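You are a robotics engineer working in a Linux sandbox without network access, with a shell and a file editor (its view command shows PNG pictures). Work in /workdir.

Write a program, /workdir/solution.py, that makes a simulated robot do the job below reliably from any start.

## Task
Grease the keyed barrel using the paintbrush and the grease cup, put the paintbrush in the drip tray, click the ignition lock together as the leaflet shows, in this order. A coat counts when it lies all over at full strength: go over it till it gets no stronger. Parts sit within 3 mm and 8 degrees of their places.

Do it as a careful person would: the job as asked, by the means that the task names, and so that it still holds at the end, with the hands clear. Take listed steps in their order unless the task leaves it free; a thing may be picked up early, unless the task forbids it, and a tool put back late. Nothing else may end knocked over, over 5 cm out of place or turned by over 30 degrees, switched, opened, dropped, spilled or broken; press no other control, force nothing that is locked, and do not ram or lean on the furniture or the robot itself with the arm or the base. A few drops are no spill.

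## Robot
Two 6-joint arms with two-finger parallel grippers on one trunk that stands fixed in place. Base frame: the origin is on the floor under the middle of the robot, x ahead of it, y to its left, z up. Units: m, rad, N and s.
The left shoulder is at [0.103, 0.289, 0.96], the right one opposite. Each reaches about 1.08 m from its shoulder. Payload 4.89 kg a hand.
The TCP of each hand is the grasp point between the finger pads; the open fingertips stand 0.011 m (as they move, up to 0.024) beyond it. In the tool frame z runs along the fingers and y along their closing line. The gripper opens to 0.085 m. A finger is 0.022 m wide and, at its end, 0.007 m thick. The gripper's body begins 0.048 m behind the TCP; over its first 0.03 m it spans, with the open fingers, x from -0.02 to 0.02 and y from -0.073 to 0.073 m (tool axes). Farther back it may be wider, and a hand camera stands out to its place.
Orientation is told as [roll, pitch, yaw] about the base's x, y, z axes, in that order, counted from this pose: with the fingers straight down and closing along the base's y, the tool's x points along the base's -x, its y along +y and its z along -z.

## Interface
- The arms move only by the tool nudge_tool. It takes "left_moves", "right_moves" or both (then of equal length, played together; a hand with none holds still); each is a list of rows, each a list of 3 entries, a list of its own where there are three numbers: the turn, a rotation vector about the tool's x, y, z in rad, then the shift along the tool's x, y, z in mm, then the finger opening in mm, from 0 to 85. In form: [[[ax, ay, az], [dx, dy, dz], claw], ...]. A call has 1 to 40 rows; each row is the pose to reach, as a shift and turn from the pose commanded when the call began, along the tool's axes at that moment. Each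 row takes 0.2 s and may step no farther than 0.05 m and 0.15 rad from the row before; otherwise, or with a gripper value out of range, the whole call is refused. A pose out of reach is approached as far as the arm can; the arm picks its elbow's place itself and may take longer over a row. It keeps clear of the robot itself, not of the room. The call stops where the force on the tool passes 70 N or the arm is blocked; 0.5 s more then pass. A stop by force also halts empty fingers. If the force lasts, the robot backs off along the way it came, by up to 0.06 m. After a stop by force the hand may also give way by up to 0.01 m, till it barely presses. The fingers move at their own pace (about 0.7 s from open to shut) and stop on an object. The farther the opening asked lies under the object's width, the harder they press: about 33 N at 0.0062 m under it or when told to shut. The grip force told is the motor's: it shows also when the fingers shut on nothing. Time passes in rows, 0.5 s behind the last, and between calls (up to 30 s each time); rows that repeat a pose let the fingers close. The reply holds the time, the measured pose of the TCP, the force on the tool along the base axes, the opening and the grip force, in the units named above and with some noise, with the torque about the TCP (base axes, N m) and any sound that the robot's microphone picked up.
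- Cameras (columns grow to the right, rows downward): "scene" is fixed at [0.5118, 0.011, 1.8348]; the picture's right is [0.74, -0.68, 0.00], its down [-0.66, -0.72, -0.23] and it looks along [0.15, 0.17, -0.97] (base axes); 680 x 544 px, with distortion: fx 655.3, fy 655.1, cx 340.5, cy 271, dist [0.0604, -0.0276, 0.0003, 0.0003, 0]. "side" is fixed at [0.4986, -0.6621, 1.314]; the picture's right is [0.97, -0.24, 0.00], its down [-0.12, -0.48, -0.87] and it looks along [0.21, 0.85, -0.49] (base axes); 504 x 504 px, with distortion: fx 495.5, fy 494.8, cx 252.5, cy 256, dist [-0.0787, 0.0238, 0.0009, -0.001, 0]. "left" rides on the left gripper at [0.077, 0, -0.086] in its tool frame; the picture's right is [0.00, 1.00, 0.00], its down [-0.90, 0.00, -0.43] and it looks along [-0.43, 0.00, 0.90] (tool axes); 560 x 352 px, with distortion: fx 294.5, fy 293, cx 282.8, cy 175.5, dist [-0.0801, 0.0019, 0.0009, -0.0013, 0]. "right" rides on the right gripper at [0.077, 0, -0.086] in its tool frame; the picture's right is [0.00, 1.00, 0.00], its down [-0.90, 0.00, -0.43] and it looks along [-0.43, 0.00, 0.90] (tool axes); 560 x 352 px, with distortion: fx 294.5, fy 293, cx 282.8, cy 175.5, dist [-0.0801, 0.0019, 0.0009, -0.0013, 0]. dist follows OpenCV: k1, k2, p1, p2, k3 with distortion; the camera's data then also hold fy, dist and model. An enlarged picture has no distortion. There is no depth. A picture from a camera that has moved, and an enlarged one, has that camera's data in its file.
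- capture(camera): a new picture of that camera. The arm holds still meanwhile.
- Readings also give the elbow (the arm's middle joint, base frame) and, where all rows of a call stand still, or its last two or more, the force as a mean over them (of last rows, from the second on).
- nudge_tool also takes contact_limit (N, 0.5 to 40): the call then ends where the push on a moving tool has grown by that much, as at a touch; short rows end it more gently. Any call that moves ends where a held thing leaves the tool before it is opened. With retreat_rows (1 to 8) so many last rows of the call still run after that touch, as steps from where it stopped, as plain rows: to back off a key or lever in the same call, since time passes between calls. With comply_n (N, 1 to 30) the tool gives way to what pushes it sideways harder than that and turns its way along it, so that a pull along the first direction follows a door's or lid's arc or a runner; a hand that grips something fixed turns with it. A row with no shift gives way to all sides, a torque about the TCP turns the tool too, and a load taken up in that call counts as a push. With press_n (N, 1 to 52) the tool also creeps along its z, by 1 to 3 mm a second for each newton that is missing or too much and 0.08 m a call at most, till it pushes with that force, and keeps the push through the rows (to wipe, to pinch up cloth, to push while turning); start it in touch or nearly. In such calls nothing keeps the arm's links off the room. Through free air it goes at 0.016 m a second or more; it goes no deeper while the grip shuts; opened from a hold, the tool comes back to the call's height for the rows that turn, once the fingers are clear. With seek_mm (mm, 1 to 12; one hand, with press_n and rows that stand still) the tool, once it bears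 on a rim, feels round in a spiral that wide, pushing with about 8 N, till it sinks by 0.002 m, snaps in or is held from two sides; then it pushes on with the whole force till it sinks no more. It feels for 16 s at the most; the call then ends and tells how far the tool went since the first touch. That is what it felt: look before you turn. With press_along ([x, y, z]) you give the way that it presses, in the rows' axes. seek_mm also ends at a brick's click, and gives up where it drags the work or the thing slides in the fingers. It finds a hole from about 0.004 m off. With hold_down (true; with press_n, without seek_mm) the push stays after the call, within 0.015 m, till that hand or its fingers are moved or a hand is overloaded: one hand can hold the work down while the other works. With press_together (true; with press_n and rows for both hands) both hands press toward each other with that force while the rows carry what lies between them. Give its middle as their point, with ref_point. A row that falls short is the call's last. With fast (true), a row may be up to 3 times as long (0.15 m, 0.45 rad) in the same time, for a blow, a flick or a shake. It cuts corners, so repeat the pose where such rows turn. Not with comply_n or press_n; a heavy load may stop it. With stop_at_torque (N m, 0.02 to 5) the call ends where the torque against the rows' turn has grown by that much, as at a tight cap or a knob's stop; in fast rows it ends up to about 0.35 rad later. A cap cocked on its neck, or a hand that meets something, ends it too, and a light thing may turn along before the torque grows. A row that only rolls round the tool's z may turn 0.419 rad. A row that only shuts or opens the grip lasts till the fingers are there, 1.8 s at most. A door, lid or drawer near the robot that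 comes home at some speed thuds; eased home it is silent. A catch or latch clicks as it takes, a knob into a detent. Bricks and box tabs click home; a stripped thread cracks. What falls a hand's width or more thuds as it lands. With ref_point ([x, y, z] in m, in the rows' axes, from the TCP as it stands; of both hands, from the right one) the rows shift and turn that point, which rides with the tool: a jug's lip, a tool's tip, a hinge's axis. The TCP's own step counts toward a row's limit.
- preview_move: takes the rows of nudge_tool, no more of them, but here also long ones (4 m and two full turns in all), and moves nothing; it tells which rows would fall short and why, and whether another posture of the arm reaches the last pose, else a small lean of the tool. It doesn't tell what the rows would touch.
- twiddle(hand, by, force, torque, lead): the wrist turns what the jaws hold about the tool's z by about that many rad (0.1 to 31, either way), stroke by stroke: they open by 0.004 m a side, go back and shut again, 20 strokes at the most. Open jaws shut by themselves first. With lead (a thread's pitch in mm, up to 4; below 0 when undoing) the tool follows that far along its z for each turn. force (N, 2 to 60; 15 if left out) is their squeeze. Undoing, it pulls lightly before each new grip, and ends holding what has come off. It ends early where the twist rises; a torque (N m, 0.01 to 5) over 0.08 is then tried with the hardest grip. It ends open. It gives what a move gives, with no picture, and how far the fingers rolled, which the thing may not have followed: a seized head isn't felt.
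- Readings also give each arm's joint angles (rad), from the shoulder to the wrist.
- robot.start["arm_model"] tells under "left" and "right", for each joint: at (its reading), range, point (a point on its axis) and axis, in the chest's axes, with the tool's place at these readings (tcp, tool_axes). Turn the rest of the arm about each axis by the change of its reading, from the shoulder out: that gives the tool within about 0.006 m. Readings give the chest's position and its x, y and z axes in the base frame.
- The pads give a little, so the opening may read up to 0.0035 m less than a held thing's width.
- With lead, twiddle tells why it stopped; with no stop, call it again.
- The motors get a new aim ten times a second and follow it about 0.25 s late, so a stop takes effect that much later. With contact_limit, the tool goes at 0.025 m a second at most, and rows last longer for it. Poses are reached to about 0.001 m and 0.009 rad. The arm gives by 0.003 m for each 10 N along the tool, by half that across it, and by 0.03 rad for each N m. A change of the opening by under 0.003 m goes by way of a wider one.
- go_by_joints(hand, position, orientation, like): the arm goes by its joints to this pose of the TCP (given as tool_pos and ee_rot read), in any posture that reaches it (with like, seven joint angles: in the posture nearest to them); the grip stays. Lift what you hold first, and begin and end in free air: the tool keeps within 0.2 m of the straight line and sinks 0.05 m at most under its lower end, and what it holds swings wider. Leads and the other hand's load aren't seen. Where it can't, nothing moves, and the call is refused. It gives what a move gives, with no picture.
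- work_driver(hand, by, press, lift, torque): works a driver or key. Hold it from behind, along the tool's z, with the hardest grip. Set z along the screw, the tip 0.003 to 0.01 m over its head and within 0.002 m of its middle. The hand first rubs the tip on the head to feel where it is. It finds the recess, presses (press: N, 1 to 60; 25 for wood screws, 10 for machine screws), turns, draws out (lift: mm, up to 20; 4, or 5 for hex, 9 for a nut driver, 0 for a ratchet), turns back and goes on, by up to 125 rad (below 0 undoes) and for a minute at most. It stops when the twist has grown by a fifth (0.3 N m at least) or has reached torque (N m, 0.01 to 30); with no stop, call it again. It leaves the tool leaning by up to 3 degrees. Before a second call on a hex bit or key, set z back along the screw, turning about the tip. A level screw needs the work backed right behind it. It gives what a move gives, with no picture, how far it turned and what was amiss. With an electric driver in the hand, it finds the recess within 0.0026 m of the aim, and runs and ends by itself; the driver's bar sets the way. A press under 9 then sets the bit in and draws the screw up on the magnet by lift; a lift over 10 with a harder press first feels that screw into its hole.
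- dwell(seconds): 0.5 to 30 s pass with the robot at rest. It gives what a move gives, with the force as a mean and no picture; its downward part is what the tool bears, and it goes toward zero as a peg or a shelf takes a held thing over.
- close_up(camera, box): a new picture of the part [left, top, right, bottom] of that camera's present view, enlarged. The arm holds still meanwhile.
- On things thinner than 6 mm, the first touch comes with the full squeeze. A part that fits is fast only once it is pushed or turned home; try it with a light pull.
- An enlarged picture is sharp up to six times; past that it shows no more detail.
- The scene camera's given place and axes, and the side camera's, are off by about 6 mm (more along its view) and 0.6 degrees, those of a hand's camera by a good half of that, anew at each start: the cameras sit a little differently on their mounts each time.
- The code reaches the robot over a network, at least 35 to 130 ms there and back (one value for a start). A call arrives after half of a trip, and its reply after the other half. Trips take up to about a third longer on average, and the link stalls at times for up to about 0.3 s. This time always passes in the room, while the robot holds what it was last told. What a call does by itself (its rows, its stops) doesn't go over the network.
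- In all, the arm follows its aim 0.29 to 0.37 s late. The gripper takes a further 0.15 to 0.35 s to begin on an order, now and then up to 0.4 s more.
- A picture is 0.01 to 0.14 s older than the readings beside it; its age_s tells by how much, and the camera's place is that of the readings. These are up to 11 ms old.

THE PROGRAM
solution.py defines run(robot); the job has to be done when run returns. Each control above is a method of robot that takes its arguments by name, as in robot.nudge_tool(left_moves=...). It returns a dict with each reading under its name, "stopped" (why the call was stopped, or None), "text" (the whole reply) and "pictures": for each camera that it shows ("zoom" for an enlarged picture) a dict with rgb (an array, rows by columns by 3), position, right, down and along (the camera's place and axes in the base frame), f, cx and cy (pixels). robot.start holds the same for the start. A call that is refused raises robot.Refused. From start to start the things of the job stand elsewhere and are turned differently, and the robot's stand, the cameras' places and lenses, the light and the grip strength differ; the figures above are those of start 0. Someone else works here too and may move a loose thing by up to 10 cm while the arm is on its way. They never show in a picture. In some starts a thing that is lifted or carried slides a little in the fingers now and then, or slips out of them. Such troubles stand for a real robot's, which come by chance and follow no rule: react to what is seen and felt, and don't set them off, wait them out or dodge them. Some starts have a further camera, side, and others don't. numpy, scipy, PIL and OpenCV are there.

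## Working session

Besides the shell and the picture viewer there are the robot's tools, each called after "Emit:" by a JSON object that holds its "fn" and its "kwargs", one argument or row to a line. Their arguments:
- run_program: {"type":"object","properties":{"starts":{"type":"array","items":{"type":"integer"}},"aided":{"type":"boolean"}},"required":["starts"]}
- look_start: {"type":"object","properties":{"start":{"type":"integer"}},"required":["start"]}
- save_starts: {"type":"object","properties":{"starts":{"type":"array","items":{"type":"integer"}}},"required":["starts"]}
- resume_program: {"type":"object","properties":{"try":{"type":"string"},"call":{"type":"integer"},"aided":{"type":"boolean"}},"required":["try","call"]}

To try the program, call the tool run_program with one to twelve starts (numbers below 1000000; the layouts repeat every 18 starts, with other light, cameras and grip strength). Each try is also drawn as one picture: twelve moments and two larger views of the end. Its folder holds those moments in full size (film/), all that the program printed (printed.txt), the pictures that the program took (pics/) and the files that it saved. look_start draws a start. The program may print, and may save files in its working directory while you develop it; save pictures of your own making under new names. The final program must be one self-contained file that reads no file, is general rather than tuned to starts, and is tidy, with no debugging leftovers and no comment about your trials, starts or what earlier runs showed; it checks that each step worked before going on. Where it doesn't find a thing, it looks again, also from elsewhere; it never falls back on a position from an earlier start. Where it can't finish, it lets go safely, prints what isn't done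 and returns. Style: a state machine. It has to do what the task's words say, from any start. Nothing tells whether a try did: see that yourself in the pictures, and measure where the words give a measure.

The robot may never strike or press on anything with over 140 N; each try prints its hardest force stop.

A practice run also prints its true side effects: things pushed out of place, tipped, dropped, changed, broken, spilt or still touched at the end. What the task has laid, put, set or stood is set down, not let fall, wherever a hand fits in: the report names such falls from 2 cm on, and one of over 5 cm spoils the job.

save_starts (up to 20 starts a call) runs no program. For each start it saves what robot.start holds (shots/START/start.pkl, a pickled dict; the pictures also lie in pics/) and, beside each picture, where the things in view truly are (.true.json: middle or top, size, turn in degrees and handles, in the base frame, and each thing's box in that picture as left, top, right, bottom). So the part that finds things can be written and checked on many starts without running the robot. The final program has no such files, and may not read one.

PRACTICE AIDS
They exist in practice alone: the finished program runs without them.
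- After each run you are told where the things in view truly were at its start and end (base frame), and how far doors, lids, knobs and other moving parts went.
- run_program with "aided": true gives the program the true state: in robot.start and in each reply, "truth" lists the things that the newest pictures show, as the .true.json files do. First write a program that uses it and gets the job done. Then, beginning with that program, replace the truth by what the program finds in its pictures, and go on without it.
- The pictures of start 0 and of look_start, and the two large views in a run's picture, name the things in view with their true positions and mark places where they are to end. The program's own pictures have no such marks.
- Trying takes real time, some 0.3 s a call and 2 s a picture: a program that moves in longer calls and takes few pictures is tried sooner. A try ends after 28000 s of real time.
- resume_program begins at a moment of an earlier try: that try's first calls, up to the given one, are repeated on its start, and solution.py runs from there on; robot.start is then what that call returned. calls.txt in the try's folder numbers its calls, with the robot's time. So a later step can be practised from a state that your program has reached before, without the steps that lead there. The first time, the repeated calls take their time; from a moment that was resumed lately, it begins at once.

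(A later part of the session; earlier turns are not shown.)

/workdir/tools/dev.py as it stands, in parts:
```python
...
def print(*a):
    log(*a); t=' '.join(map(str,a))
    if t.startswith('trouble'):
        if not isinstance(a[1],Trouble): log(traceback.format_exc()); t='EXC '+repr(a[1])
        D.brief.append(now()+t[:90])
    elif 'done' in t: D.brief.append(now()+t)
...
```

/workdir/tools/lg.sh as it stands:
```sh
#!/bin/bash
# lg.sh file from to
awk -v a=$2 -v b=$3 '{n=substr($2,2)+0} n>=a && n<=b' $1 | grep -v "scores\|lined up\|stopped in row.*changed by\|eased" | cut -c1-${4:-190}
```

Emit:
{"fn": "run_program", "kwargs": {
  "starts": [36,37,38,39,40,42,43,45,46,47,51,52],
  "aided": true
}}

```text
start 36: the program ran to its end; ended at 931 s after 417 calls; force stops 0; side effects: none; picture: runs/029_start36/film.png
truly, at the start (base frame, m): paintbrush middle [0.641, 0.006, 0.765], turned 90.0 degrees; keyed barrel middle [0.819, 0.29, 0.778], turned 135.0 degrees; grease cup middle [0.761, -0.115, 0.766], turned 47.0 degrees; drip tray top [0.868, -0.007, 0.744], turned -90.0 degrees; switch base middle [0.582, -0.072, 0.752], turned -4.0 degrees; contact rotor middle [0.643, 0.351, 0.749], turned -116.0 degrees; detent ring middle [0.758, 0.38, 0.744], turned 26.0 degrees; ignition housing middle [0.762, 0.227, 0.769], turned 152.0 degrees; face cap middle [0.685, 0.088, 0.745], turned 173.0 degrees
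truly, at the end (base frame, m): paintbrush middle [0.865, -0.003, 0.747], turned 90.0 degrees; keyed barrel middle [0.766, 0.084, 0.808], turned 92.0 degrees; grease cup middle [0.761, -0.115, 0.766], turned 47.0 degrees; drip tray top [0.867, -0.007, 0.744], turned -90.0 degrees; switch base middle [0.759, 0.083, 0.762], turned -89.0 degrees; contact rotor middle [0.767, 0.084, 0.773], turned -128.0 degrees; detent ring middle [0.767, 0.084, 0.778], turned 28.0 degrees; ignition housing middle [0.767, 0.084, 0.79], turned 92.0 degrees; face cap middle [0.767, 0.084, 0.808], turned -167.0 degrees
 929.5 #417 the job is done cpu 147s calls 417

start 37: the program ran to its end; ended at 839 s after 392 calls; force stops 0; side effects: none; picture: runs/029_start37/film.png
truly, at the start (base frame, m): paintbrush middle [0.741, -0.044, 0.765], turned 90.0 degrees; keyed barrel middle [0.722, 0.118, 0.77], turned -64.0 degrees; grease cup middle [0.834, -0.182, 0.766], turned 36.0 degrees; drip tray top [0.964, -0.054, 0.744], turned -94.0 degrees; switch base middle [0.858, 0.197, 0.76], turned 22.0 degrees; contact rotor middle [0.8, -0.03, 0.749], turned 121.0 degrees; detent ring middle [0.847, 0.081, 0.754], turned -160.0 degrees; ignition housing middle [0.731, 0.273, 0.761], turned 21.0 degrees; face cap middle [0.827, 0.317, 0.745], turned 93.0 degrees
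truly, at the end (base frame, m): paintbrush middle [0.966, -0.053, 0.748], turned 88.0 degrees; keyed barrel middle [0.866, 0.033, 0.808], turned 90.0 degrees; grease cup middle [0.834, -0.182, 0.766], turned 36.0 degrees; drip tray top [0.96, -0.053, 0.744], turned -92.0 degrees; switch base middle [0.859, 0.033, 0.762], turned -90.0 degrees; contact rotor middle [0.867, 0.033, 0.773], turned 101.0 degrees; detent ring middle [0.867, 0.033, 0.778], turned -64.0 degrees; ignition housing middle [0.866, 0.033, 0.79], turned 90.0 degrees; face cap middle [0.866, 0.033, 0.808], turned 73.0 degrees
 838.2 #392 the job is done cpu 146s calls 392

start 38: the program ran to its end; ended at 805 s after 373 calls; force stops 0; side effects: none; picture: runs/029_start38/film.png
truly, at the start (base frame, m): paintbrush middle [0.691, -0.144, 0.765], turned 90.0 degrees; keyed barrel middle [0.646, 0.075, 0.77], turned -141.0 degrees; grease cup middle [0.808, -0.236, 0.766], turned -142.0 degrees; drip tray top [0.931, -0.12, 0.744], turned 93.0 degrees; switch base middle [0.655, 0.233, 0.752], turned 49.0 degrees; contact rotor middle [0.924, 0.086, 0.749], turned 7.0 degrees; detent ring middle [0.863, 0.218, 0.75], turned -159.0 degrees; ignition housing middle [0.822, 0.125, 0.769], turned 179.0 degrees; face cap middle [0.666, -0.165, 0.752], turned 18.0 degrees
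truly, at the end (base frame, m): paintbrush middle [0.932, -0.12, 0.747], turned 94.0 degrees; keyed barrel middle [0.817, -0.066, 0.808], turned 91.0 degrees; grease cup middle [0.808, -0.236, 0.766], turned -142.0 degrees; drip tray top [0.932, -0.12, 0.744], turned 93.0 degrees; switch base middle [0.809, -0.067, 0.762], turned -89.0 degrees; contact rotor middle [0.817, -0.066, 0.773], turned -13.0 degrees; detent ring middle [0.816, -0.066, 0.778], turned 170.0 degrees; ignition housing middle [0.817, -0.066, 0.79], turned -89.0 degrees; face cap middle [0.817, -0.066, 0.808], turned 30.0 degrees
 804.0 #373 the job is done cpu 151s calls 373

start 39: the program ran to its end; ended at 940 s after 420 calls; force stops 0; side effects: none; picture: runs/029_start39/film.png
truly, at the start (base frame, m): paintbrush middle [0.691, 0.006, 0.765], turned 90.0 degrees; keyed barrel middle [0.933, 0.249, 0.77], turned -116.0 degrees; grease cup middle [0.806, -0.107, 0.766], turned -90.0 degrees; drip tray top [0.918, -0.007, 0.744], turned -90.0 degrees; switch base middle [0.638, -0.018, 0.752], turned -167.0 degrees; contact rotor middle [0.832, -0.057, 0.751], turned -8.0 degrees; detent ring middle [0.638, 0.188, 0.744], turned 150.0 degrees; ignition housing middle [0.659, 0.306, 0.761], turned 52.0 degrees; face cap middle [0.76, 0.106, 0.751], turned -177.0 degrees
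truly, at the end (base frame, m): paintbrush middle [0.923, -0.007, 0.748], turned 91.0 degrees; keyed barrel middle [0.816, 0.082, 0.808], turned 91.0 degrees; grease cup middle [0.806, -0.107, 0.766], turned -90.0 degrees; drip tray top [0.915, -0.007, 0.744], turned -89.0 degrees; switch base middle [0.808, 0.082, 0.762], turned -90.0 degrees; contact rotor middle [0.815, 0.083, 0.773], turned 107.0 degrees; detent ring middle [0.816, 0.082, 0.778], turned 94.0 degrees; ignition housing middle [0.816, 0.082, 0.79], turned 91.0 degrees; face cap middle [0.816, 0.082, 0.808], turned 168.0 degrees
 688.9 #285 trouble: the detent ring is no longer where it was
 939.7 #420 the job is done cpu 182s calls 420

start 40: the program ran to its end; ended at 820 s after 385 calls; force stops 0; side effects: none; picture: runs/029_start40/film.png
truly, at the start (base frame, m): paintbrush middle [0.641, -0.094, 0.765], turned 90.0 degrees; keyed barrel middle [0.912, 0.188, 0.77], turned -105.0 degrees; grease cup middle [0.737, -0.204, 0.766], turned 131.0 degrees; drip tray top [0.868, -0.107, 0.744], turned -90.0 degrees; switch base middle [0.735, 0.216, 0.76], turned 62.0 degrees; contact rotor middle [0.641, 0.19, 0.749], turned 10.0 degrees; detent ring middle [0.868, 0.122, 0.744], turned -5.0 degrees; ignition housing middle [0.594, 0.126, 0.761], turned -101.0 degrees; face cap middle [0.805, -0.046, 0.755], turned -5.0 degrees
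truly, at the end (base frame, m): paintbrush middle [0.869, -0.106, 0.748], turned 87.0 degrees; keyed barrel middle [0.766, -0.018, 0.808], turned 91.0 degrees; grease cup middle [0.737, -0.204, 0.766], turned 131.0 degrees; drip tray top [0.867, -0.107, 0.744], turned -90.0 degrees; switch base middle [0.758, -0.018, 0.762], turned -90.0 degrees; contact rotor middle [0.765, -0.017, 0.773], turned -17.0 degrees; detent ring middle [0.766, -0.017, 0.778], turned 16.0 degrees; ignition housing middle [0.766, -0.018, 0.79], turned -89.0 degrees; face cap middle [0.766, -0.018, 0.808], turned 90.0 degrees
 819.9 #385 the job is done cpu 150s calls 385

start 42: the program ran to its end; ended at 1255 s after 553 calls; force stops 0; side effects: none; picture: runs/029_start42/film.png
truly, at the start (base frame, m): paintbrush middle [0.741, -0.044, 0.765], turned 90.0 degrees; keyed barrel middle [0.67, -0.024, 0.77], turned -138.0 degrees; grease cup middle [0.833, -0.142, 0.766], turned -10.0 degrees; drip tray top [0.964, -0.054, 0.744], turned -98.0 degrees; switch base middle [0.688, 0.097, 0.752], turned -88.0 degrees; contact rotor middle [0.898, -0.047, 0.751], turned 87.0 degrees; detent ring middle [0.781, 0.052, 0.744], turned 177.0 degrees; ignition housing middle [0.881, 0.174, 0.769], turned 25.0 degrees; face cap middle [0.725, 0.185, 0.745], turned 25.0 degrees
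truly, at the end (base frame, m): paintbrush middle [0.97, -0.061, 0.748], turned 84.0 degrees; keyed barrel middle [0.867, 0.033, 0.808], turned -89.0 degrees; grease cup middle [0.833, -0.142, 0.766], turned -10.0 degrees; drip tray top [0.961, -0.053, 0.744], turned -97.0 degrees; switch base middle [0.859, 0.033, 0.762], turned -89.0 degrees; contact rotor middle [0.867, 0.033, 0.773], turned -49.0 degrees; detent ring middle [0.867, 0.033, 0.778], turned -146.0 degrees; ignition housing middle [0.867, 0.033, 0.79], turned 91.0 degrees; face cap middle [0.867, 0.033, 0.808], turned 49.0 degrees
 278.2 #99  trouble: the keyed barrel slipped out of the left hand
 382.4 #147 trouble: the keyed barrel slipped out of the left hand
1254.1 #553 the job is done cpu 227s calls 553

start 43: the program ran to its end; ended at 951 s after 443 calls; force stops 0; side effects: none; picture: runs/029_start43/film.png
truly, at the start (base frame, m): paintbrush middle [0.641, -0.044, 0.765], turned 90.0 degrees; keyed barrel middle [0.806, 0.082, 0.78], turned -54.0 degrees; grease cup middle [0.772, -0.148, 0.766], turned -81.0 degrees; drip tray top [0.874, -0.048, 0.744], turned -91.0 degrees; switch base middle [0.777, -0.017, 0.762], turned -77.0 degrees; contact rotor middle [0.791, 0.223, 0.757], turned 45.0 degrees; detent ring middle [0.683, 0.054, 0.744], turned 71.0 degrees; ignition housing middle [0.884, 0.168, 0.761], turned -108.0 degrees; face cap middle [0.65, 0.184, 0.745], turned -164.0 degrees
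truly, at the end (base frame, m): paintbrush middle [0.876, -0.048, 0.747], turned 88.0 degrees; keyed barrel middle [0.766, 0.033, 0.808], turned -86.0 degrees; grease cup middle [0.772, -0.148, 0.766], turned -81.0 degrees; drip tray top [0.875, -0.048, 0.744], turned -91.0 degrees; switch base middle [0.759, 0.033, 0.762], turned -88.0 degrees; contact rotor middle [0.766, 0.034, 0.773], turned 45.0 degrees; detent ring middle [0.766, 0.034, 0.778], turned 18.0 degrees; ignition housing middle [0.766, 0.033, 0.79], turned -86.0 degrees; face cap middle [0.766, 0.033, 0.808], turned -179.0 degrees
 358.5 #142 trouble: the paintbrush is not seen in the right hand
 950.5 #443 the job is done cpu 154s calls 443

start 45: the program ran to its end; ended at 873 s after 403 calls; force stops 0; side effects: none; picture: runs/029_start45/film.png
truly, at the start (base frame, m): paintbrush middle [0.691, -0.094, 0.765], turned 90.0 degrees; keyed barrel middle [0.883, 0.173, 0.778], turned -76.0 degrees; grease cup middle [0.773, -0.21, 0.766], turned -23.0 degrees; drip tray top [0.918, -0.107, 0.744], turned -90.0 degrees; switch base middle [0.681, 0.205, 0.752], turned 2.0 degrees; contact rotor middle [0.836, -0.096, 0.751], turned 7.0 degrees; detent ring middle [0.729, -0.028, 0.744], turned -132.0 degrees; ignition housing middle [0.634, 0.087, 0.761], turned 157.0 degrees; face cap middle [0.769, 0.237, 0.749], turned 29.0 degrees
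truly, at the end (base frame, m): paintbrush middle [0.92, -0.105, 0.747], turned 88.0 degrees; keyed barrel middle [0.816, -0.017, 0.808], turned 89.0 degrees; grease cup middle [0.773, -0.21, 0.766], turned -23.0 degrees; drip tray top [0.919, -0.107, 0.744], turned -90.0 degrees; switch base middle [0.809, -0.017, 0.762], turned -90.0 degrees; contact rotor middle [0.816, -0.016, 0.773], turned 173.0 degrees; detent ring middle [0.816, -0.016, 0.778], turned -92.0 degrees; ignition housing middle [0.816, -0.017, 0.79], turned 89.0 degrees; face cap middle [0.816, -0.017, 0.808], turned 171.0 degrees
 872.4 #403 the job is done cpu 150s calls 403

start 46: the program ran to its end; ended at 834 s after 370 calls; force stops 0; side effects: none; picture: runs/029_start46/film.png
truly, at the start (base frame, m): paintbrush middle [0.741, -0.044, 0.765], turned 90.0 degrees; keyed barrel middle [0.753, 0.115, 0.77], turned 2.0 degrees; grease cup middle [0.838, -0.165, 0.766], turned -89.0 degrees; drip tray top [0.986, -0.068, 0.744], turned -82.0 degrees; switch base middle [0.673, 0.058, 0.752], turned 145.0 degrees; contact rotor middle [0.736, 0.236, 0.749], turned 7.0 degrees; detent ring middle [0.797, 0.073, 0.744], turned -126.0 degrees; ignition housing middle [1.004, 0.186, 0.761], turned 13.0 degrees; face cap middle [0.879, -0.046, 0.752], turned -144.0 degrees
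truly, at the end (base frame, m): paintbrush middle [0.997, -0.071, 0.747], turned 98.0 degrees; keyed barrel middle [0.865, 0.033, 0.808], turned -89.0 degrees; grease cup middle [0.838, -0.165, 0.766], turned -89.0 degrees; drip tray top [0.983, -0.069, 0.744], turned -81.0 degrees; switch base middle [0.858, 0.033, 0.762], turned -88.0 degrees; contact rotor middle [0.866, 0.033, 0.773], turned -1.0 degrees; detent ring middle [0.866, 0.033, 0.778], turned 136.0 degrees; ignition housing middle [0.865, 0.033, 0.79], turned 90.0 degrees; face cap middle [0.865, 0.033, 0.808], turned -81.0 degrees
 430.6 #170 trouble: the keyed barrel slipped out of the left hand
 833.4 #370 the job is done cpu 143s calls 370

start 47: the program ran to its end; ended at 915 s after 419 calls; force stops 0; side effects: none; picture: runs/029_start47/film.png
truly, at the start (base frame, m): paintbrush middle [0.641, -0.044, 0.765], turned 90.0 degrees; keyed barrel middle [0.834, 0.059, 0.757], turned 161.0 degrees; grease cup middle [0.741, -0.149, 0.766], turned 166.0 degrees; drip tray top [0.867, -0.06, 0.744], turned -92.0 degrees; switch base middle [0.729, 0.353, 0.752], turned 125.0 degrees; contact rotor middle [0.9, 0.173, 0.749], turned -13.0 degrees; detent ring middle [0.649, 0.141, 0.744], turned 4.0 degrees; ignition housing middle [0.688, 0.0, 0.761], turned 81.0 degrees; face cap middle [0.671, 0.223, 0.749], turned -117.0 degrees
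truly, at the end (base frame, m): paintbrush middle [0.868, -0.059, 0.747], turned 88.0 degrees; keyed barrel middle [0.766, 0.032, 0.808], turned 91.0 degrees; grease cup middle [0.741, -0.149, 0.766], turned 166.0 degrees; drip tray top [0.867, -0.06, 0.744], turned -92.0 degrees; switch base middle [0.758, 0.032, 0.762], turned -90.0 degrees; contact rotor middle [0.766, 0.033, 0.773], turned -24.0 degrees; detent ring middle [0.766, 0.033, 0.778], turned -27.0 degrees; ignition housing middle [0.766, 0.032, 0.79], turned 91.0 degrees; face cap middle [0.766, 0.032, 0.808], turned -71.0 degrees
 914.7 #419 the job is done cpu 185s calls 419

start 51: the program ran to its end; ended at 1422 s after 471 calls; force stops 0; side effects: none; picture: runs/029_start51/film.png
truly, at the start (base frame, m): paintbrush middle [0.591, 0.006, 0.765], turned 90.0 degrees; keyed barrel middle [0.674, 0.126, 0.78], turned 31.0 degrees; grease cup middle [0.706, -0.092, 0.766], turned 34.0 degrees; drip tray top [0.861, 0.029, 0.744], turned -87.0 degrees; switch base middle [0.692, 0.424, 0.752], turned -145.0 degrees; contact rotor middle [0.572, 0.235, 0.749], turned 48.0 degrees; detent ring middle [0.723, 0.352, 0.744], turned -30.0 degrees; ignition housing middle [0.845, 0.254, 0.761], turned -84.0 degrees; face cap middle [0.682, 0.26, 0.753], turned -135.0 degrees
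truly, at the end (base frame, m): paintbrush middle [0.87, 0.031, 0.748], turned 95.0 degrees; keyed barrel middle [0.561, 0.138, 0.77], turned 90.0 degrees; grease cup middle [0.706, -0.092, 0.766], turned 34.0 degrees; drip tray top [0.86, 0.029, 0.744], turned -85.0 degrees; switch base middle [0.709, 0.083, 0.762], turned -91.0 degrees; contact rotor middle [0.716, 0.084, 0.773], turned 30.0 degrees; detent ring middle [0.716, 0.083, 0.778], turned -25.0 degrees; ignition housing middle [0.904, 0.286, 0.761], turned -78.0 degrees; face cap middle [0.682, 0.26, 0.753], turned -135.0 degrees
 803.2 #312 trouble: the ignition housing is no longer where it was
 824.6 #325 trouble: the ignition housing cannot be taken where it lies
 875.9 #338 trouble: the ignition housing cannot be taken where it lies
 926.9 #351 trouble: the ignition housing cannot be taken where it lies
 978.3 #364 trouble: the ignition housing cannot be taken where it lies
1029.5 #377 trouble: the ignition housing cannot be taken where it lies
1080.9 #390 trouble: the ignition housing cannot be taken where it lies
1132.4 #403 trouble: the ignition housing cannot be taken where it lies
1183.2 #416 trouble: the ignition housing cannot be taken where it lies
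1233.8 #429 trouble: the ignition housing cannot be taken where it lies
1284.2 #442 trouble: the ignition housing cannot be taken where it lies
1334.2 #455 trouble: the ignition housing cannot be taken where it lies
1384.9 #468 trouble: the ignition housing cannot be taken where it lies
1422.2 #471 not done: fitting the ignition housing; fitting the face cap; fitting the keyed barrel cpu 1058s calls 471

start 52: the program ran to its end; ended at 965 s after 385 calls; force stops 0; side effects: none; picture: runs/029_start52/film.png
truly, at the start (base frame, m): paintbrush middle [0.641, -0.094, 0.765], turned 90.0 degrees; keyed barrel middle [0.586, -0.191, 0.77], turned 143.0 degrees; grease cup middle [0.762, -0.186, 0.766], turned -69.0 degrees; drip tray top [0.882, -0.112, 0.744], turned -90.0 degrees; switch base middle [0.896, 0.167, 0.752], turned 8.0 degrees; contact rotor middle [0.637, 0.118, 0.749], turned -79.0 degrees; detent ring middle [0.581, 0.008, 0.744], turned -166.0 degrees; ignition housing middle [0.834, 0.09, 0.769], turned 37.0 degrees; face cap middle [0.587, 0.106, 0.745], turned 5.0 degrees
truly, at the end (base frame, m): paintbrush middle [0.644, -0.049, 0.752], turned 41.0 degrees; keyed barrel middle [0.73, 0.143, 0.778], turned 34.0 degrees; grease cup middle [0.762, -0.186, 0.766], turned -69.0 degrees; drip tray top [0.882, -0.112, 0.744], turned -90.0 degrees; switch base middle [0.896, 0.167, 0.752], turned 8.0 degrees; contact rotor middle [0.637, 0.118, 0.749], turned -79.0 degrees; detent ring middle [0.581, 0.008, 0.744], turned -166.0 degrees; ignition housing middle [0.834, 0.09, 0.769], turned 37.0 degrees; face cap middle [0.587, 0.106, 0.745], turned 5.0 degrees
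 266.7 #95  trouble: the keyed barrel slipped out of the left hand
 510.9 #193 trouble: the keyed barrel slipped out of the left hand
 598.7 #231 trouble: the keyed barrel slipped out of the left hand
 663.4 #260 trouble: the keyed barrel slipped out of the left hand
 758.2 #298 trouble: the keyed barrel slipped out of the left hand
 919.9 #363 trouble: the keyed barrel slipped out of the left hand
 922.6 #365 trouble: there is no room to put down the paintbrush
 925.6 #367 trouble: there is no room to put down the paintbrush
 928.5 #369 trouble: there is no room to put down the paintbrush
 931.5 #371 trouble: there is no room to put down the paintbrush
 934.4 #373 trouble: there is no room to put down the paintbrush
 937.4 #375 trouble: there is no room to put down the paintbrush
 940.4 #377 trouble: there is no room to put down the paintbrush
 964.8 #385 not done: greasing the barrel; the brush in the drip tray; fitting the switch base; fitting the contact rotor; fitting the detent ring; fitting the ignition housing; fitting the face cap; fitting the keyed barrel cpu 183s calls 385
```

```bash
cd /workdir; mkdir -p data/r29; for d in runs/029_start*; do n=${d##*start}; cp $d/log.txt data/r29/log$n.txt; cp $d/rec.pkl data/r29/rec$n.pkl; done; cp -r src data/src_r29; tools/lg.sh data/r29/log52.txt 60 400 | cut -c1-190 | grep -v "refine grease\|feel right" | tail -90; ls runs/029_start51/*.jpg | tail -32
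```

```text
 490.4 #188    weigh paintbrush [-51.2 146.4  70.5] t90 y-50 s0.36 v2 tool d[-0.  -0.1 -0.8][ 0.  -0.3  0. ] | err[3.4 3.6 5.5] Tt40 Ty40.0
 490.4 #188    weigh keyed barrel [-34.5 159.5  51.6] t0 y108 s0.60 v2 tool d[-0.6 -0.1  0.7][-0.1 -0.  -0. ] | err[ 1.  -0.4  1.4] Tt1 Ty-162.0
 498.9 #191     press 1 {'rows': 10, 'hold_down': True} [-39.3 155.8  70.4] t90 y-50 F[-0.6  0.4 -0.1]
 510.9 #193      ~ ['stopped in row 14 (left hand): the held thing left the tool; the commanded pose is now the measured one']
 510.9 #193  trouble: the keyed barrel slipped out of the left hand
 510.9 #193    511 s  RECOVER
 530.7 #202     let go right w=6.2
 535.1 #205    535 s  SURVEY
 558.8 #216    inspect keyed barrel [-33.9 161.2   8.2] t1 y111 s0.61 raw0.61 guess[-35.  159.   37.3] | err[ 0.3  0.6 -0.1] Tt0 Ty-158.0
 558.8 #216    559 s  TAKE_BARREL
 558.8 #216    grip keyed barrel left c0.1 w6.4 a0 z40 lean1 goal [-34.6 160.1   8. ] t0 y-180
 567.9 #218    refine keyed barrel [-33.4 159.6   8.2] t1 y111 s0.62 d[ 0.5 -1.6  0. ][0.  0.3 0. ] | err[ 0.9 -1.  -0.1] Tt0 Ty-158.0
 574.7 #222    gripped w=6.5 f=37
 576.0 #223    576 s  TAKE_BRUSH
 576.0 #223    grip paintbrush right c4.3 w8.0 a60 z84 lean30 goal [116.3  35.8  19.4] t90 y-1
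 582.8 #225    refine paintbrush [-124.2   41.8   25.1] t90 y-0 s0.66 d[ 0.7 -0.5  0. ][-0.2  0.  -0. ] | err[-0.   4.3 -0. ] Tt41 Ty90.0
 589.6 #229    gripped w=6.4 f=38
 591.1 #230    591 s  GREASE
 591.1 #230    spot [-34.6 160.1  70. ]
 598.7 #231      ~ ['stopped in row 28 (left hand): the held thing left the tool; the commanded pose is now the measured one']
 598.7 #231  trouble: the keyed barrel slipped out of the left hand
 598.7 #231    599 s  RECOVER
 610.0 #237     let go right w=6.4
 613.7 #240    614 s  SURVEY
 644.6 #252    inspect keyed barrel [-33.5 158.9  10.1] t0 y93 s0.62 raw0.62 guess[-33.9 156.8  37.3] | err[ 0.1 -0.2  1.8] Tt0 Ty3.0
 644.6 #252    645 s  TAKE_BARREL
 644.6 #252    grip keyed barrel left c0.1 w6.4 a0 z40 lean0 goal [-34.6 160.1   8. ] t0 y-180
 654.1 #254    refine keyed barrel [-33.2 158.1  10. ] t0 y93 s0.64 d[ 0.3 -0.8 -0. ][-0.1  0.1 -0.7] | err[ 0.4 -1.   1.8] Tt0 Ty3.0
 661.9 #259    gripped w=6.8 f=38
 663.4 #260  trouble: the keyed barrel slipped out of the left hand
 663.4 #260    663 s  RECOVER
 664.2 #261      ~ ['stopped in row 1 (left hand): the held thing left the tool; the commanded pose is now the measured one']
 665.6 #262    666 s  SURVEY
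 689.8 #273    inspect keyed barrel [-32.5 159.3   9.9] t0 y93 s0.62 raw0.62 guess[-32.8 157.   37.4] | err[0.1 0.1 1.7] Tt0 Ty3.0
 689.8 #273    690 s  TAKE_BARREL
 689.8 #273    grip keyed barrel left c0.1 w6.4 a0 z40 lean0 goal [-34.6 160.1   8. ] t0 y-180
 698.7 #275    refine keyed barrel [-32.  158.4   9.9] t0 y92 s0.63 d[ 0.4 -0.8 -0. ][-0.1  0.2 -0.9] | err[ 0.6 -0.7  1.7] Tt0 Ty3.0
 705.2 #279    gripped w=6.3 f=38
 707.0 #280    707 s  TAKE_BRUSH
 707.0 #280    grip paintbrush right c4.3 w8.0 a60 z84 lean30 goal [116.3  35.8  19.4] t90 y-1
 714.1 #282    refine paintbrush [-124.6   42.3   25.1] t90 y-0 s0.66 d[ 0.2 -0.1  0. ][-0.3  0.  -0. ] | err[-0.4  4.8  0.1] Tt38 Ty90.0
 720.7 #286    gripped w=6.3 f=38
 722.1 #287    722 s  GREASE
 722.1 #287    spot [-34.6 160.1  70. ]
 737.3 #293    weigh paintbrush [-49.  146.4  76.1] t89 y-50 s0.36 v2 tool d[-4.5 -1.7 -4.1][1.  1.1 0.2] | err[5.2 4.2 8.1] Tt39 Ty40.0
 737.3 #293    weigh keyed barrel [-35.7 159.9  51.6] t1 y-72 s0.50 v2 tool d[-0.6  1.   0.4][-1.  -0.9 -0. ] | err[-0.4  0.7  2.3] Tt0 Ty-162.0
 746.0 #296     press 1 {'rows': 10, 'hold_down': True} [-40.2 156.1  69.9] t90 y-50 F[ 1.1 -0.5 -0.7]
 758.2 #298      ~ ['stopped in row 14 (left hand): the held thing left the tool; the commanded pose is now the measured one']
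 758.2 #298  trouble: the keyed barrel slipped out of the left hand
 758.2 #298    758 s  RECOVER
 776.5 #306     let go right w=6.3
 780.1 #309    780 s  SURVEY
 804.3 #320    inspect keyed barrel [-32.1 160.2   8.4] t1 y117 s0.62 raw0.62 guess[-32.2 158.   37.3] | err[0.2 0.1 0.2] Tt0 Ty-152.0
 804.3 #320    804 s  TAKE_BARREL
 804.3 #320    grip keyed barrel left c0.1 w6.4 a0 z40 lean1 goal [-34.6 160.1   8. ] t0 y-180
 813.4 #322    refine keyed barrel [-31.6 158.5   8.4] t0 y118 s0.62 d[ 0.5 -1.7 -0. ][-0.4  0.6  0.4] | err[ 1.  -1.4  0.1] Tt0 Ty-152.0
 820.1 #326    gripped w=6.5 f=38
 821.7 #327    822 s  TAKE_BRUSH
 821.7 #327    grip paintbrush right c4.3 w8.0 a60 z84 lean30 goal [116.3  35.8  19.4] t90 y-1
 828.9 #329    refine paintbrush [-124.8   41.8   25.1] t90 y-0 s0.66 d[ 0.1 -0.5  0. ][-0.2  0.   0.1] | err[-0.3  6.3 -0.1] Tt46 Ty90.0
 835.3 #333    gripped w=6.7 f=38
 836.9 #334    837 s  GREASE
 836.9 #334    spot [-34.6 160.1  70. ]
 851.4 #340    weigh paintbrush [-49.4 144.4  77.1] t90 y-51 s0.33 v2 tool d[-4.4 -1.5 -6. ][1.  0.2 0.3] | err[5.  5.  7.2] Tt39 Ty40.0
 851.4 #340    weigh keyed barrel [-35.5 159.7  53.1] t1 y-72 s0.55 v2 tool d[ 0.1  1.  -1.1][-1.  -0.7 -0. ] | err[-0.4  0.6  1.8] Tt0 Ty18.0
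 859.7 #343     press 1 {'rows': 10, 'hold_down': True} [-39.2 155.3  70.4] t90 y-50 F[-0.4  0.6 -0.3]
 881.8 #350    weigh paintbrush [-51.2 147.7  73.5] t90 y-50 s0.31 v2 tool d[-2.6  1.3 -2.9][ 0.3 -0.3  0.1] | err[ 4.8  6.5 10.8] Tt38 Ty40.0
 881.8 #350    weigh keyed barrel [-35.  161.1  52.2] t1 y108 s0.56 v2 tool d[ 1.2 -0.3 -0.6][ 0.2  0.9 -0. ] | err[ 0.8 -0.4  1.9] Tt1 Ty-162.0
 889.6 #353     press 1 {'rows': 10, 'hold_down': True} [-39.8 155.5  70.3] t90 y-50 F[ 0.4 -0.4  0.1]
 909.9 #360    weigh keyed barrel [-35.5 159.6  51.7] t0 y127 s0.50 v2 tool d[ 0.2 -0.6  0.3][ 0.5 -0.  -0. ] | err[ 0.2 -0.3  1.4] Tt1 Ty-143.0
 909.9 #361    strength 1 [[19, 17, 23, 38, 51, 64], [22, 21, 25, 36, 47, 56]]
 919.9 #363      ~ ['stopped in row 29 (left hand): the held thing left the tool; the commanded pose is now the measured one']
 919.9 #363  trouble: the keyed barrel slipped out of the left hand
 919.9 #363    920 s  RECOVER
 922.6 #365  trouble: there is no room to put down the paintbrush
 922.6 #365    923 s  RECOVER
 925.6 #367  trouble: there is no room to put down the paintbrush
 925.6 #367    926 s  RECOVER
 928.5 #369  trouble: there is no room to put down the paintbrush
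 928.5 #369    928 s  RECOVER
 931.5 #371  trouble: there is no room to put down the paintbrush
 931.5 #371    932 s  RECOVER
 934.4 #373  trouble: there is no room to put down the paintbrush
 934.4 #373    934 s  RECOVER
 937.4 #375  trouble: there is no room to put down the paintbrush
 937.4 #375    937 s  RECOVER
 940.4 #377  trouble: there is no room to put down the paintbrush
 940.4 #377    940 s  GIVE_UP
 955.9 #381     let go right w=6.7
 964.8 #385  not done: greasing the barrel; the brush in the drip tray; fitting the switch base; fitting the contact rotor; fitting the detent ring; fitting the ignition housing; fitting the
runs/029_start51/v0273_ref_otor.jpg
runs/029_start51/v0281_over.jpg
runs/029_start51/v0283_ref_ring.jpg
runs/029_start51/v0295_ref_otor.jpg
runs/029_start51/v0295_wei_ring.jpg
runs/029_start51/v0302_ref_ring.jpg
runs/029_start51/v0310_over.jpg
runs/029_start51/v0312_ref_sing.jpg
runs/029_start51/v0321_over.jpg
runs/029_start51/v0325_ins_sing.jpg
runs/029_start51/v0334_over.jpg
runs/029_start51/v0338_ins_sing.jpg
runs/029_start51/v0347_over.jpg
runs/029_start51/v0351_ins_sing.jpg
runs/029_start51/v0360_over.jpg
runs/029_start51/v0364_ins_sing.jpg
runs/029_start51/v0373_over.jpg
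runs/029_start51/v0377_ins_sing.jpg
runs/029_start51/v0386_over.jpg
runs/029_start51/v0390_ins_sing.jpg
runs/029_start51/v0399_over.jpg
runs/029_start51/v0403_ins_sing.jpg
runs/029_start51/v0412_over.jpg
runs/029_start51/v0416_ins_sing.jpg
runs/029_start51/v0425_over.jpg
runs/029_start51/v0429_ins_sing.jpg
runs/029_start51/v0438_over.jpg
runs/029_start51/v0442_ins_sing.jpg
runs/029_start51/v0451_over.jpg
runs/029_start51/v0455_ins_sing.jpg
runs/029_start51/v0464_over.jpg
runs/029_start51/v0468_ins_sing.jpg
```

```bash
cd /workdir; tools/lg.sh data/r29/log52.txt 60 192 | cut -c1-190 | grep  "brush\|gripped\|strength\|feel right"; cd runs/029_start52; python3 -c "
import cv2,numpy as np,glob
fs=sorted(glob.glob('v*wei_rush.jpg')); print(fs)
cv2.imwrite('/workdir/tmp/m.jpg',np.vstack([cv2.imread(f) for f in [fs[0],fs[-3],fs[-2],fs[-1]]]))"
```

```text
 207.7 #70     gripped w=6.3 f=38
 209.0 #71     grip paintbrush right c4.3 w8.0 a60 z84 lean30 goal [116.3  35.8  19.4] t90 y-1
 220.2 #74     refine paintbrush [-124.1   51.6   25.3] t90 y-0 s0.67 d[-0.3 -1.   0. ][-0.2  0.  -0. ] | err[-0.2 -1.9  0.8] Tt0 Ty90.0
 226.8 #78     gripped w=7.6 f=39
 240.9 #84      feel right free [  -3.1 -169.    45.7] t18 y38 F[0.6 0.1 0.3] left [-0.6  0.6  0.1]
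 243.3 #85      feel right touched [  -3.  -169.1   39.4] t18 y38 F[ 0.9 -0.2  2.6] left [ -0.7   0.5 -13.6]
 253.8 #91     weigh paintbrush [-47.8 148.7  76.3] t90 y-50 s0.41 v2 tool d[-6.3 -0.8 -2.8][ 0.4 -0.3  0.1] | err[1.6 1.1 4.2] Tt42 Ty40.0
 280.4 #100     feel right free [-124.4   42.9   41.5] t90 y0 F[ 0.6 -0.6 -0.6] left [-1.2 -0.6 -0.6]
 286.6 #104     feel right touched [-124.5   41.8   30.2] t90 y-0 F[ 0.5 -0.8  0.1] left [-0.4  0.5 -9.4]
 330.2 #125    gripped w=6.3 f=38
 331.8 #126    grip paintbrush right c4.3 w8.0 a60 z84 lean30 goal [116.3  35.8  19.4] t90 y-1
 338.6 #128    refine paintbrush [-124.7   41.    25. ] t90 y-0 s0.66 d[ 0.2 -1.3 -0. ][-0.1  0.   0.1] | err[-0.2  1.5 -0.3] Tt51 Ty90.0
 346.2 #133    gripped w=6.9 f=38
 357.5 #140    weigh paintbrush [-49.1 148.4  78.1] t91 y-50 s0.41 v2 tool d[-7.4  0.  -5.5][ 0.3 -1.   0.1] | err[3.8 3.3 6.3] Tt49 Ty40.0
 389.4 #150    weigh paintbrush [-51.2 146.2  68.4] t89 y-50 s0.39 v2 tool d[ 0.6 -0.6  1.3][0.3 0.8 0.1] | err[3.2 3.6 5.9] Tt44 Ty40.0
 418.6 #161    strength -1 [[-2, -2, 8, 30, 47, 60], [8, 7, 14, 30, 44, 55]]
 428.5 #166    strength 1 [[13, 11, 19, 37, 52, 65], [18, 16, 22, 34, 46, 55]]
 446.4 #171     feel right free [  -3.6 -168.7   45.8] t18 y38 F[-0.2 -1.  -0.1] left [ 0.5  0.1 -0.1]
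 449.9 #172     feel right touched [  -3.4 -168.5   34.9] t18 y38 F[0.3 1.3 1.1] left [ 0.3 -0.1 -9.2]
 460.6 #178    weigh paintbrush [-50.5 146.9  68.7] t90 y-50 s0.37 v2 tool d[-0.1 -0.3  0.4][0.1 0.2 0. ] | err[3.7 4.4 5.9] Tt41 Ty41.0
 490.4 #188    weigh paintbrush [-51.2 146.4  70.5] t90 y-50 s0.36 v2 tool d[-0.  -0.1 -0.8][ 0.  -0.3  0. ] | err[3.4 3.6 5.5] Tt40 Ty40.0
['v0091_wei_rush.jpg', 'v0140_wei_rush.jpg', 'v0150_wei_rush.jpg', 'v0178_wei_rush.jpg', 'v0188_wei_rush.jpg', 'v0293_wei_rush.jpg', 'v0340_wei_rush.jpg', 'v0350_wei_rush.jpg']
```

View /workdir/tmp/m.jpg

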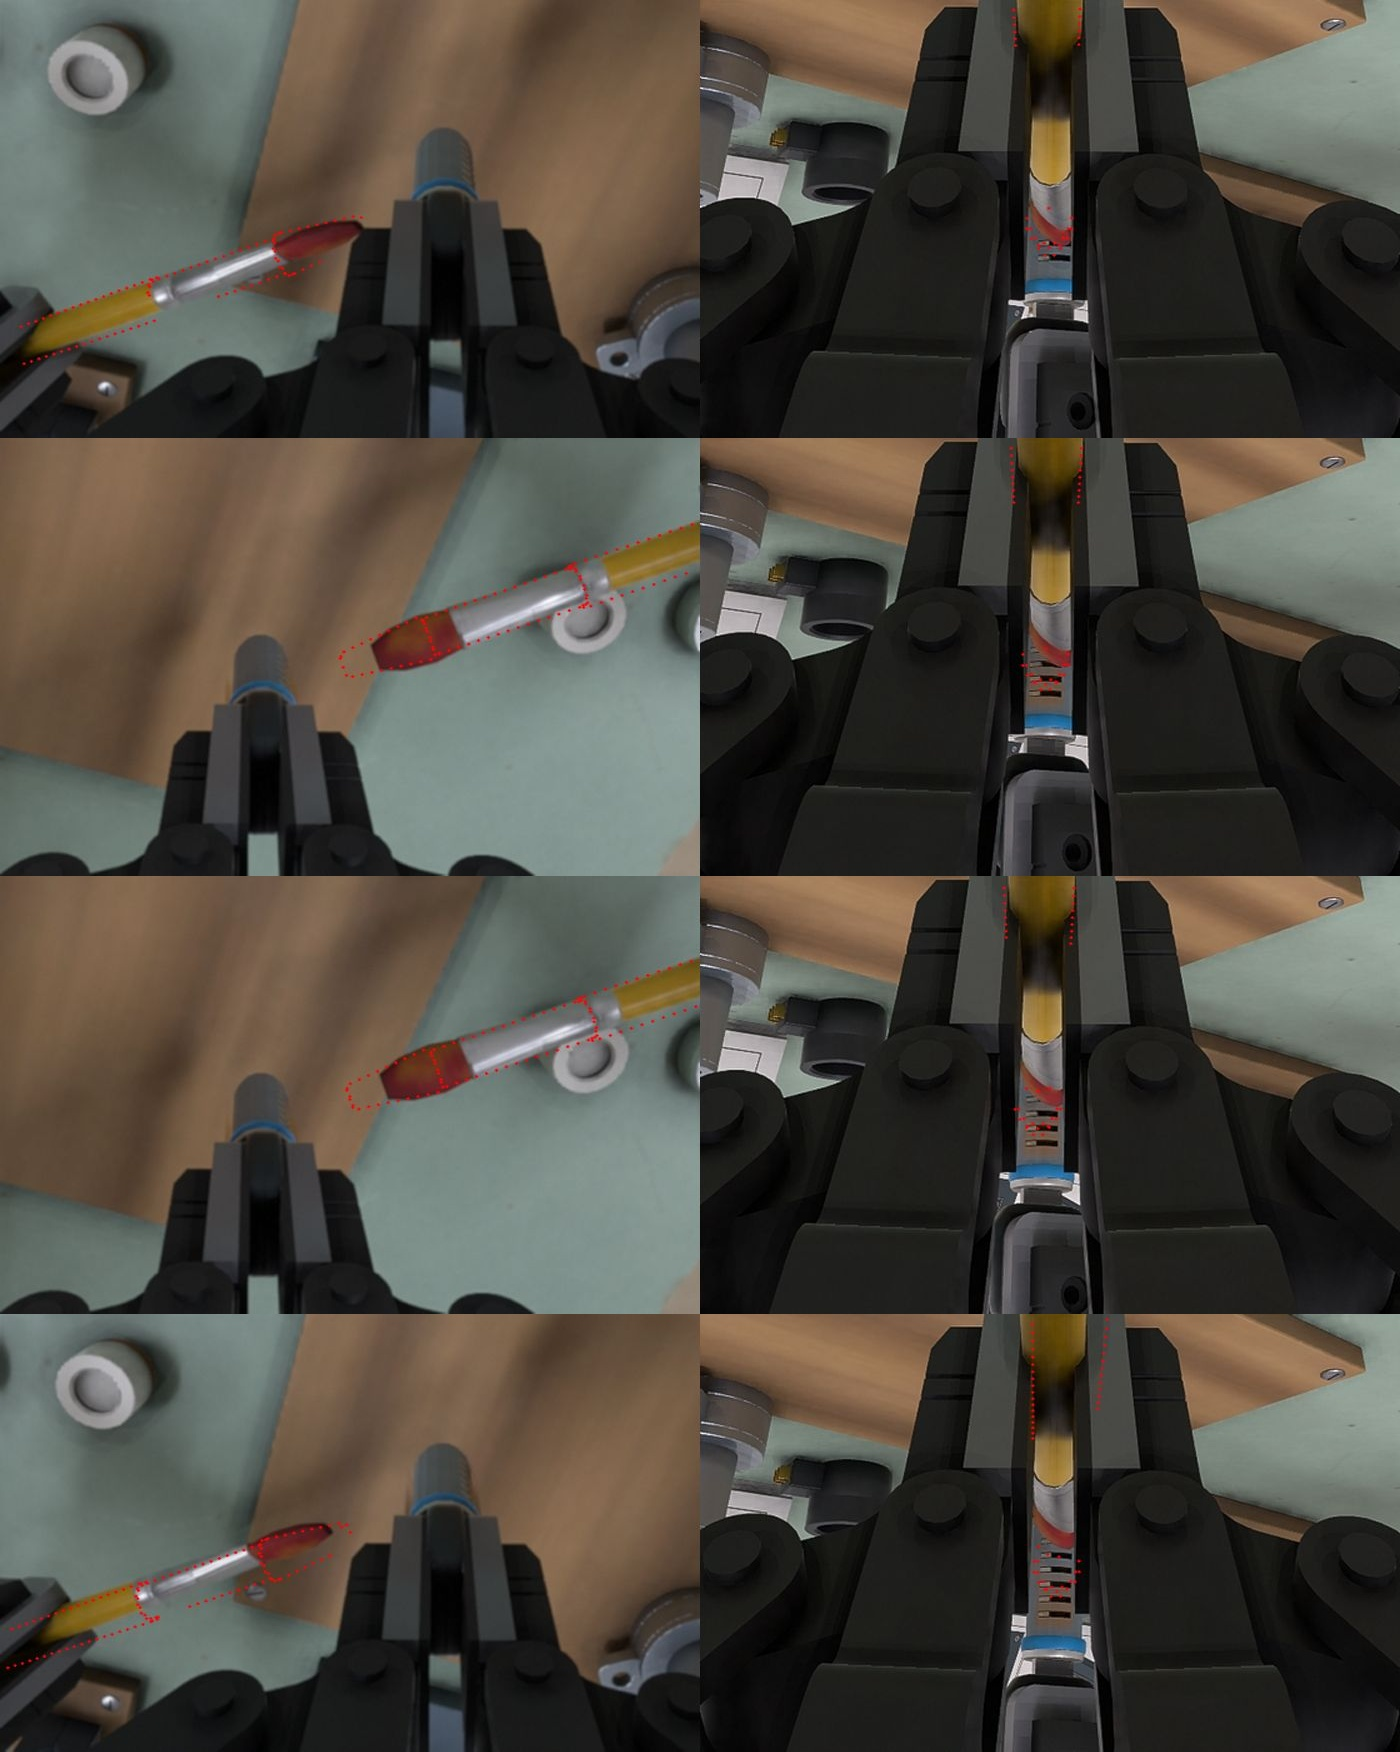

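View /workdir/runs/029_start51/v0321_over.jpg

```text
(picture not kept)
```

View /workdir/runs/029_start51/film.png

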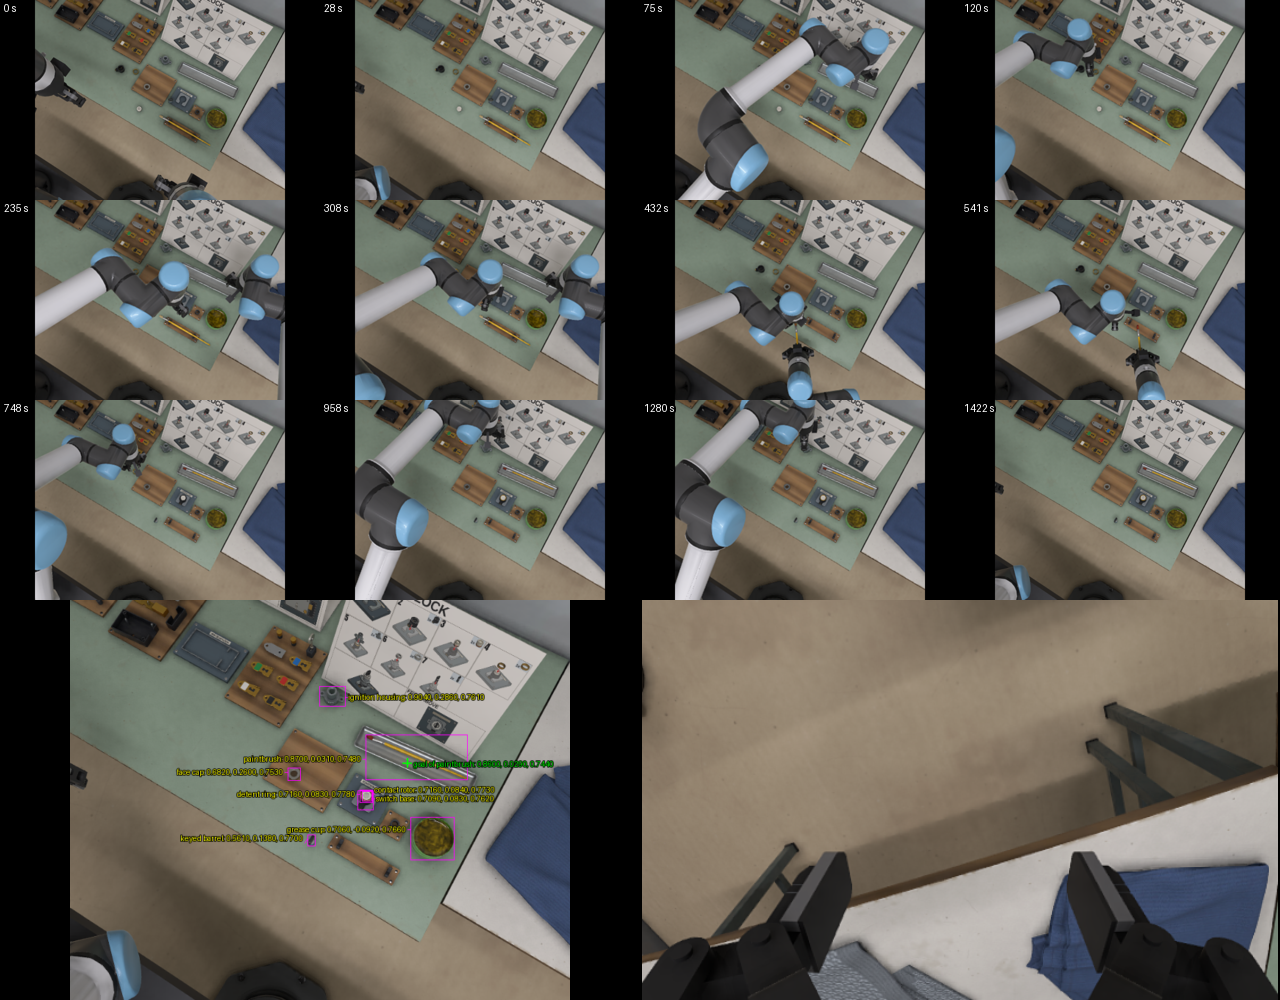

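```bash
cd /workdir; ls; wc -l src/*; cat tools/build.sh; ls runs | tail -20
```

```text
data
pics
runs
shots
solution.py
src
start0
tmp
tools
   105 src/00_head.py
   202 src/10_arm.py
   140 src/20_shapes.py
   198 src/30_models.py
   282 src/40_vision.py
    71 src/45_rig.py
   164 src/50_bench.py
   236 src/55_plan.py
    60 src/60_pilot.py
   252 src/65_eyes.py
   180 src/70_hands.py
   139 src/75_painter.py
   121 src/80_job.py
  2150 total
#!/bin/bash
cd /workdir; cat src/*.py "$@" > solution.py; python3 -m pyflakes solution.py 2>/dev/null; python3 -c "compile(open('solution.py').read(),'s','exec')"
028_start26
028_start27
028_start28
028_start29
028_start30
028_start31
028_start32
028_start35
029_start36
029_start37
029_start38
029_start39
029_start40
029_start42
029_start43
029_start45
029_start46
029_start47
029_start51
029_start52
```

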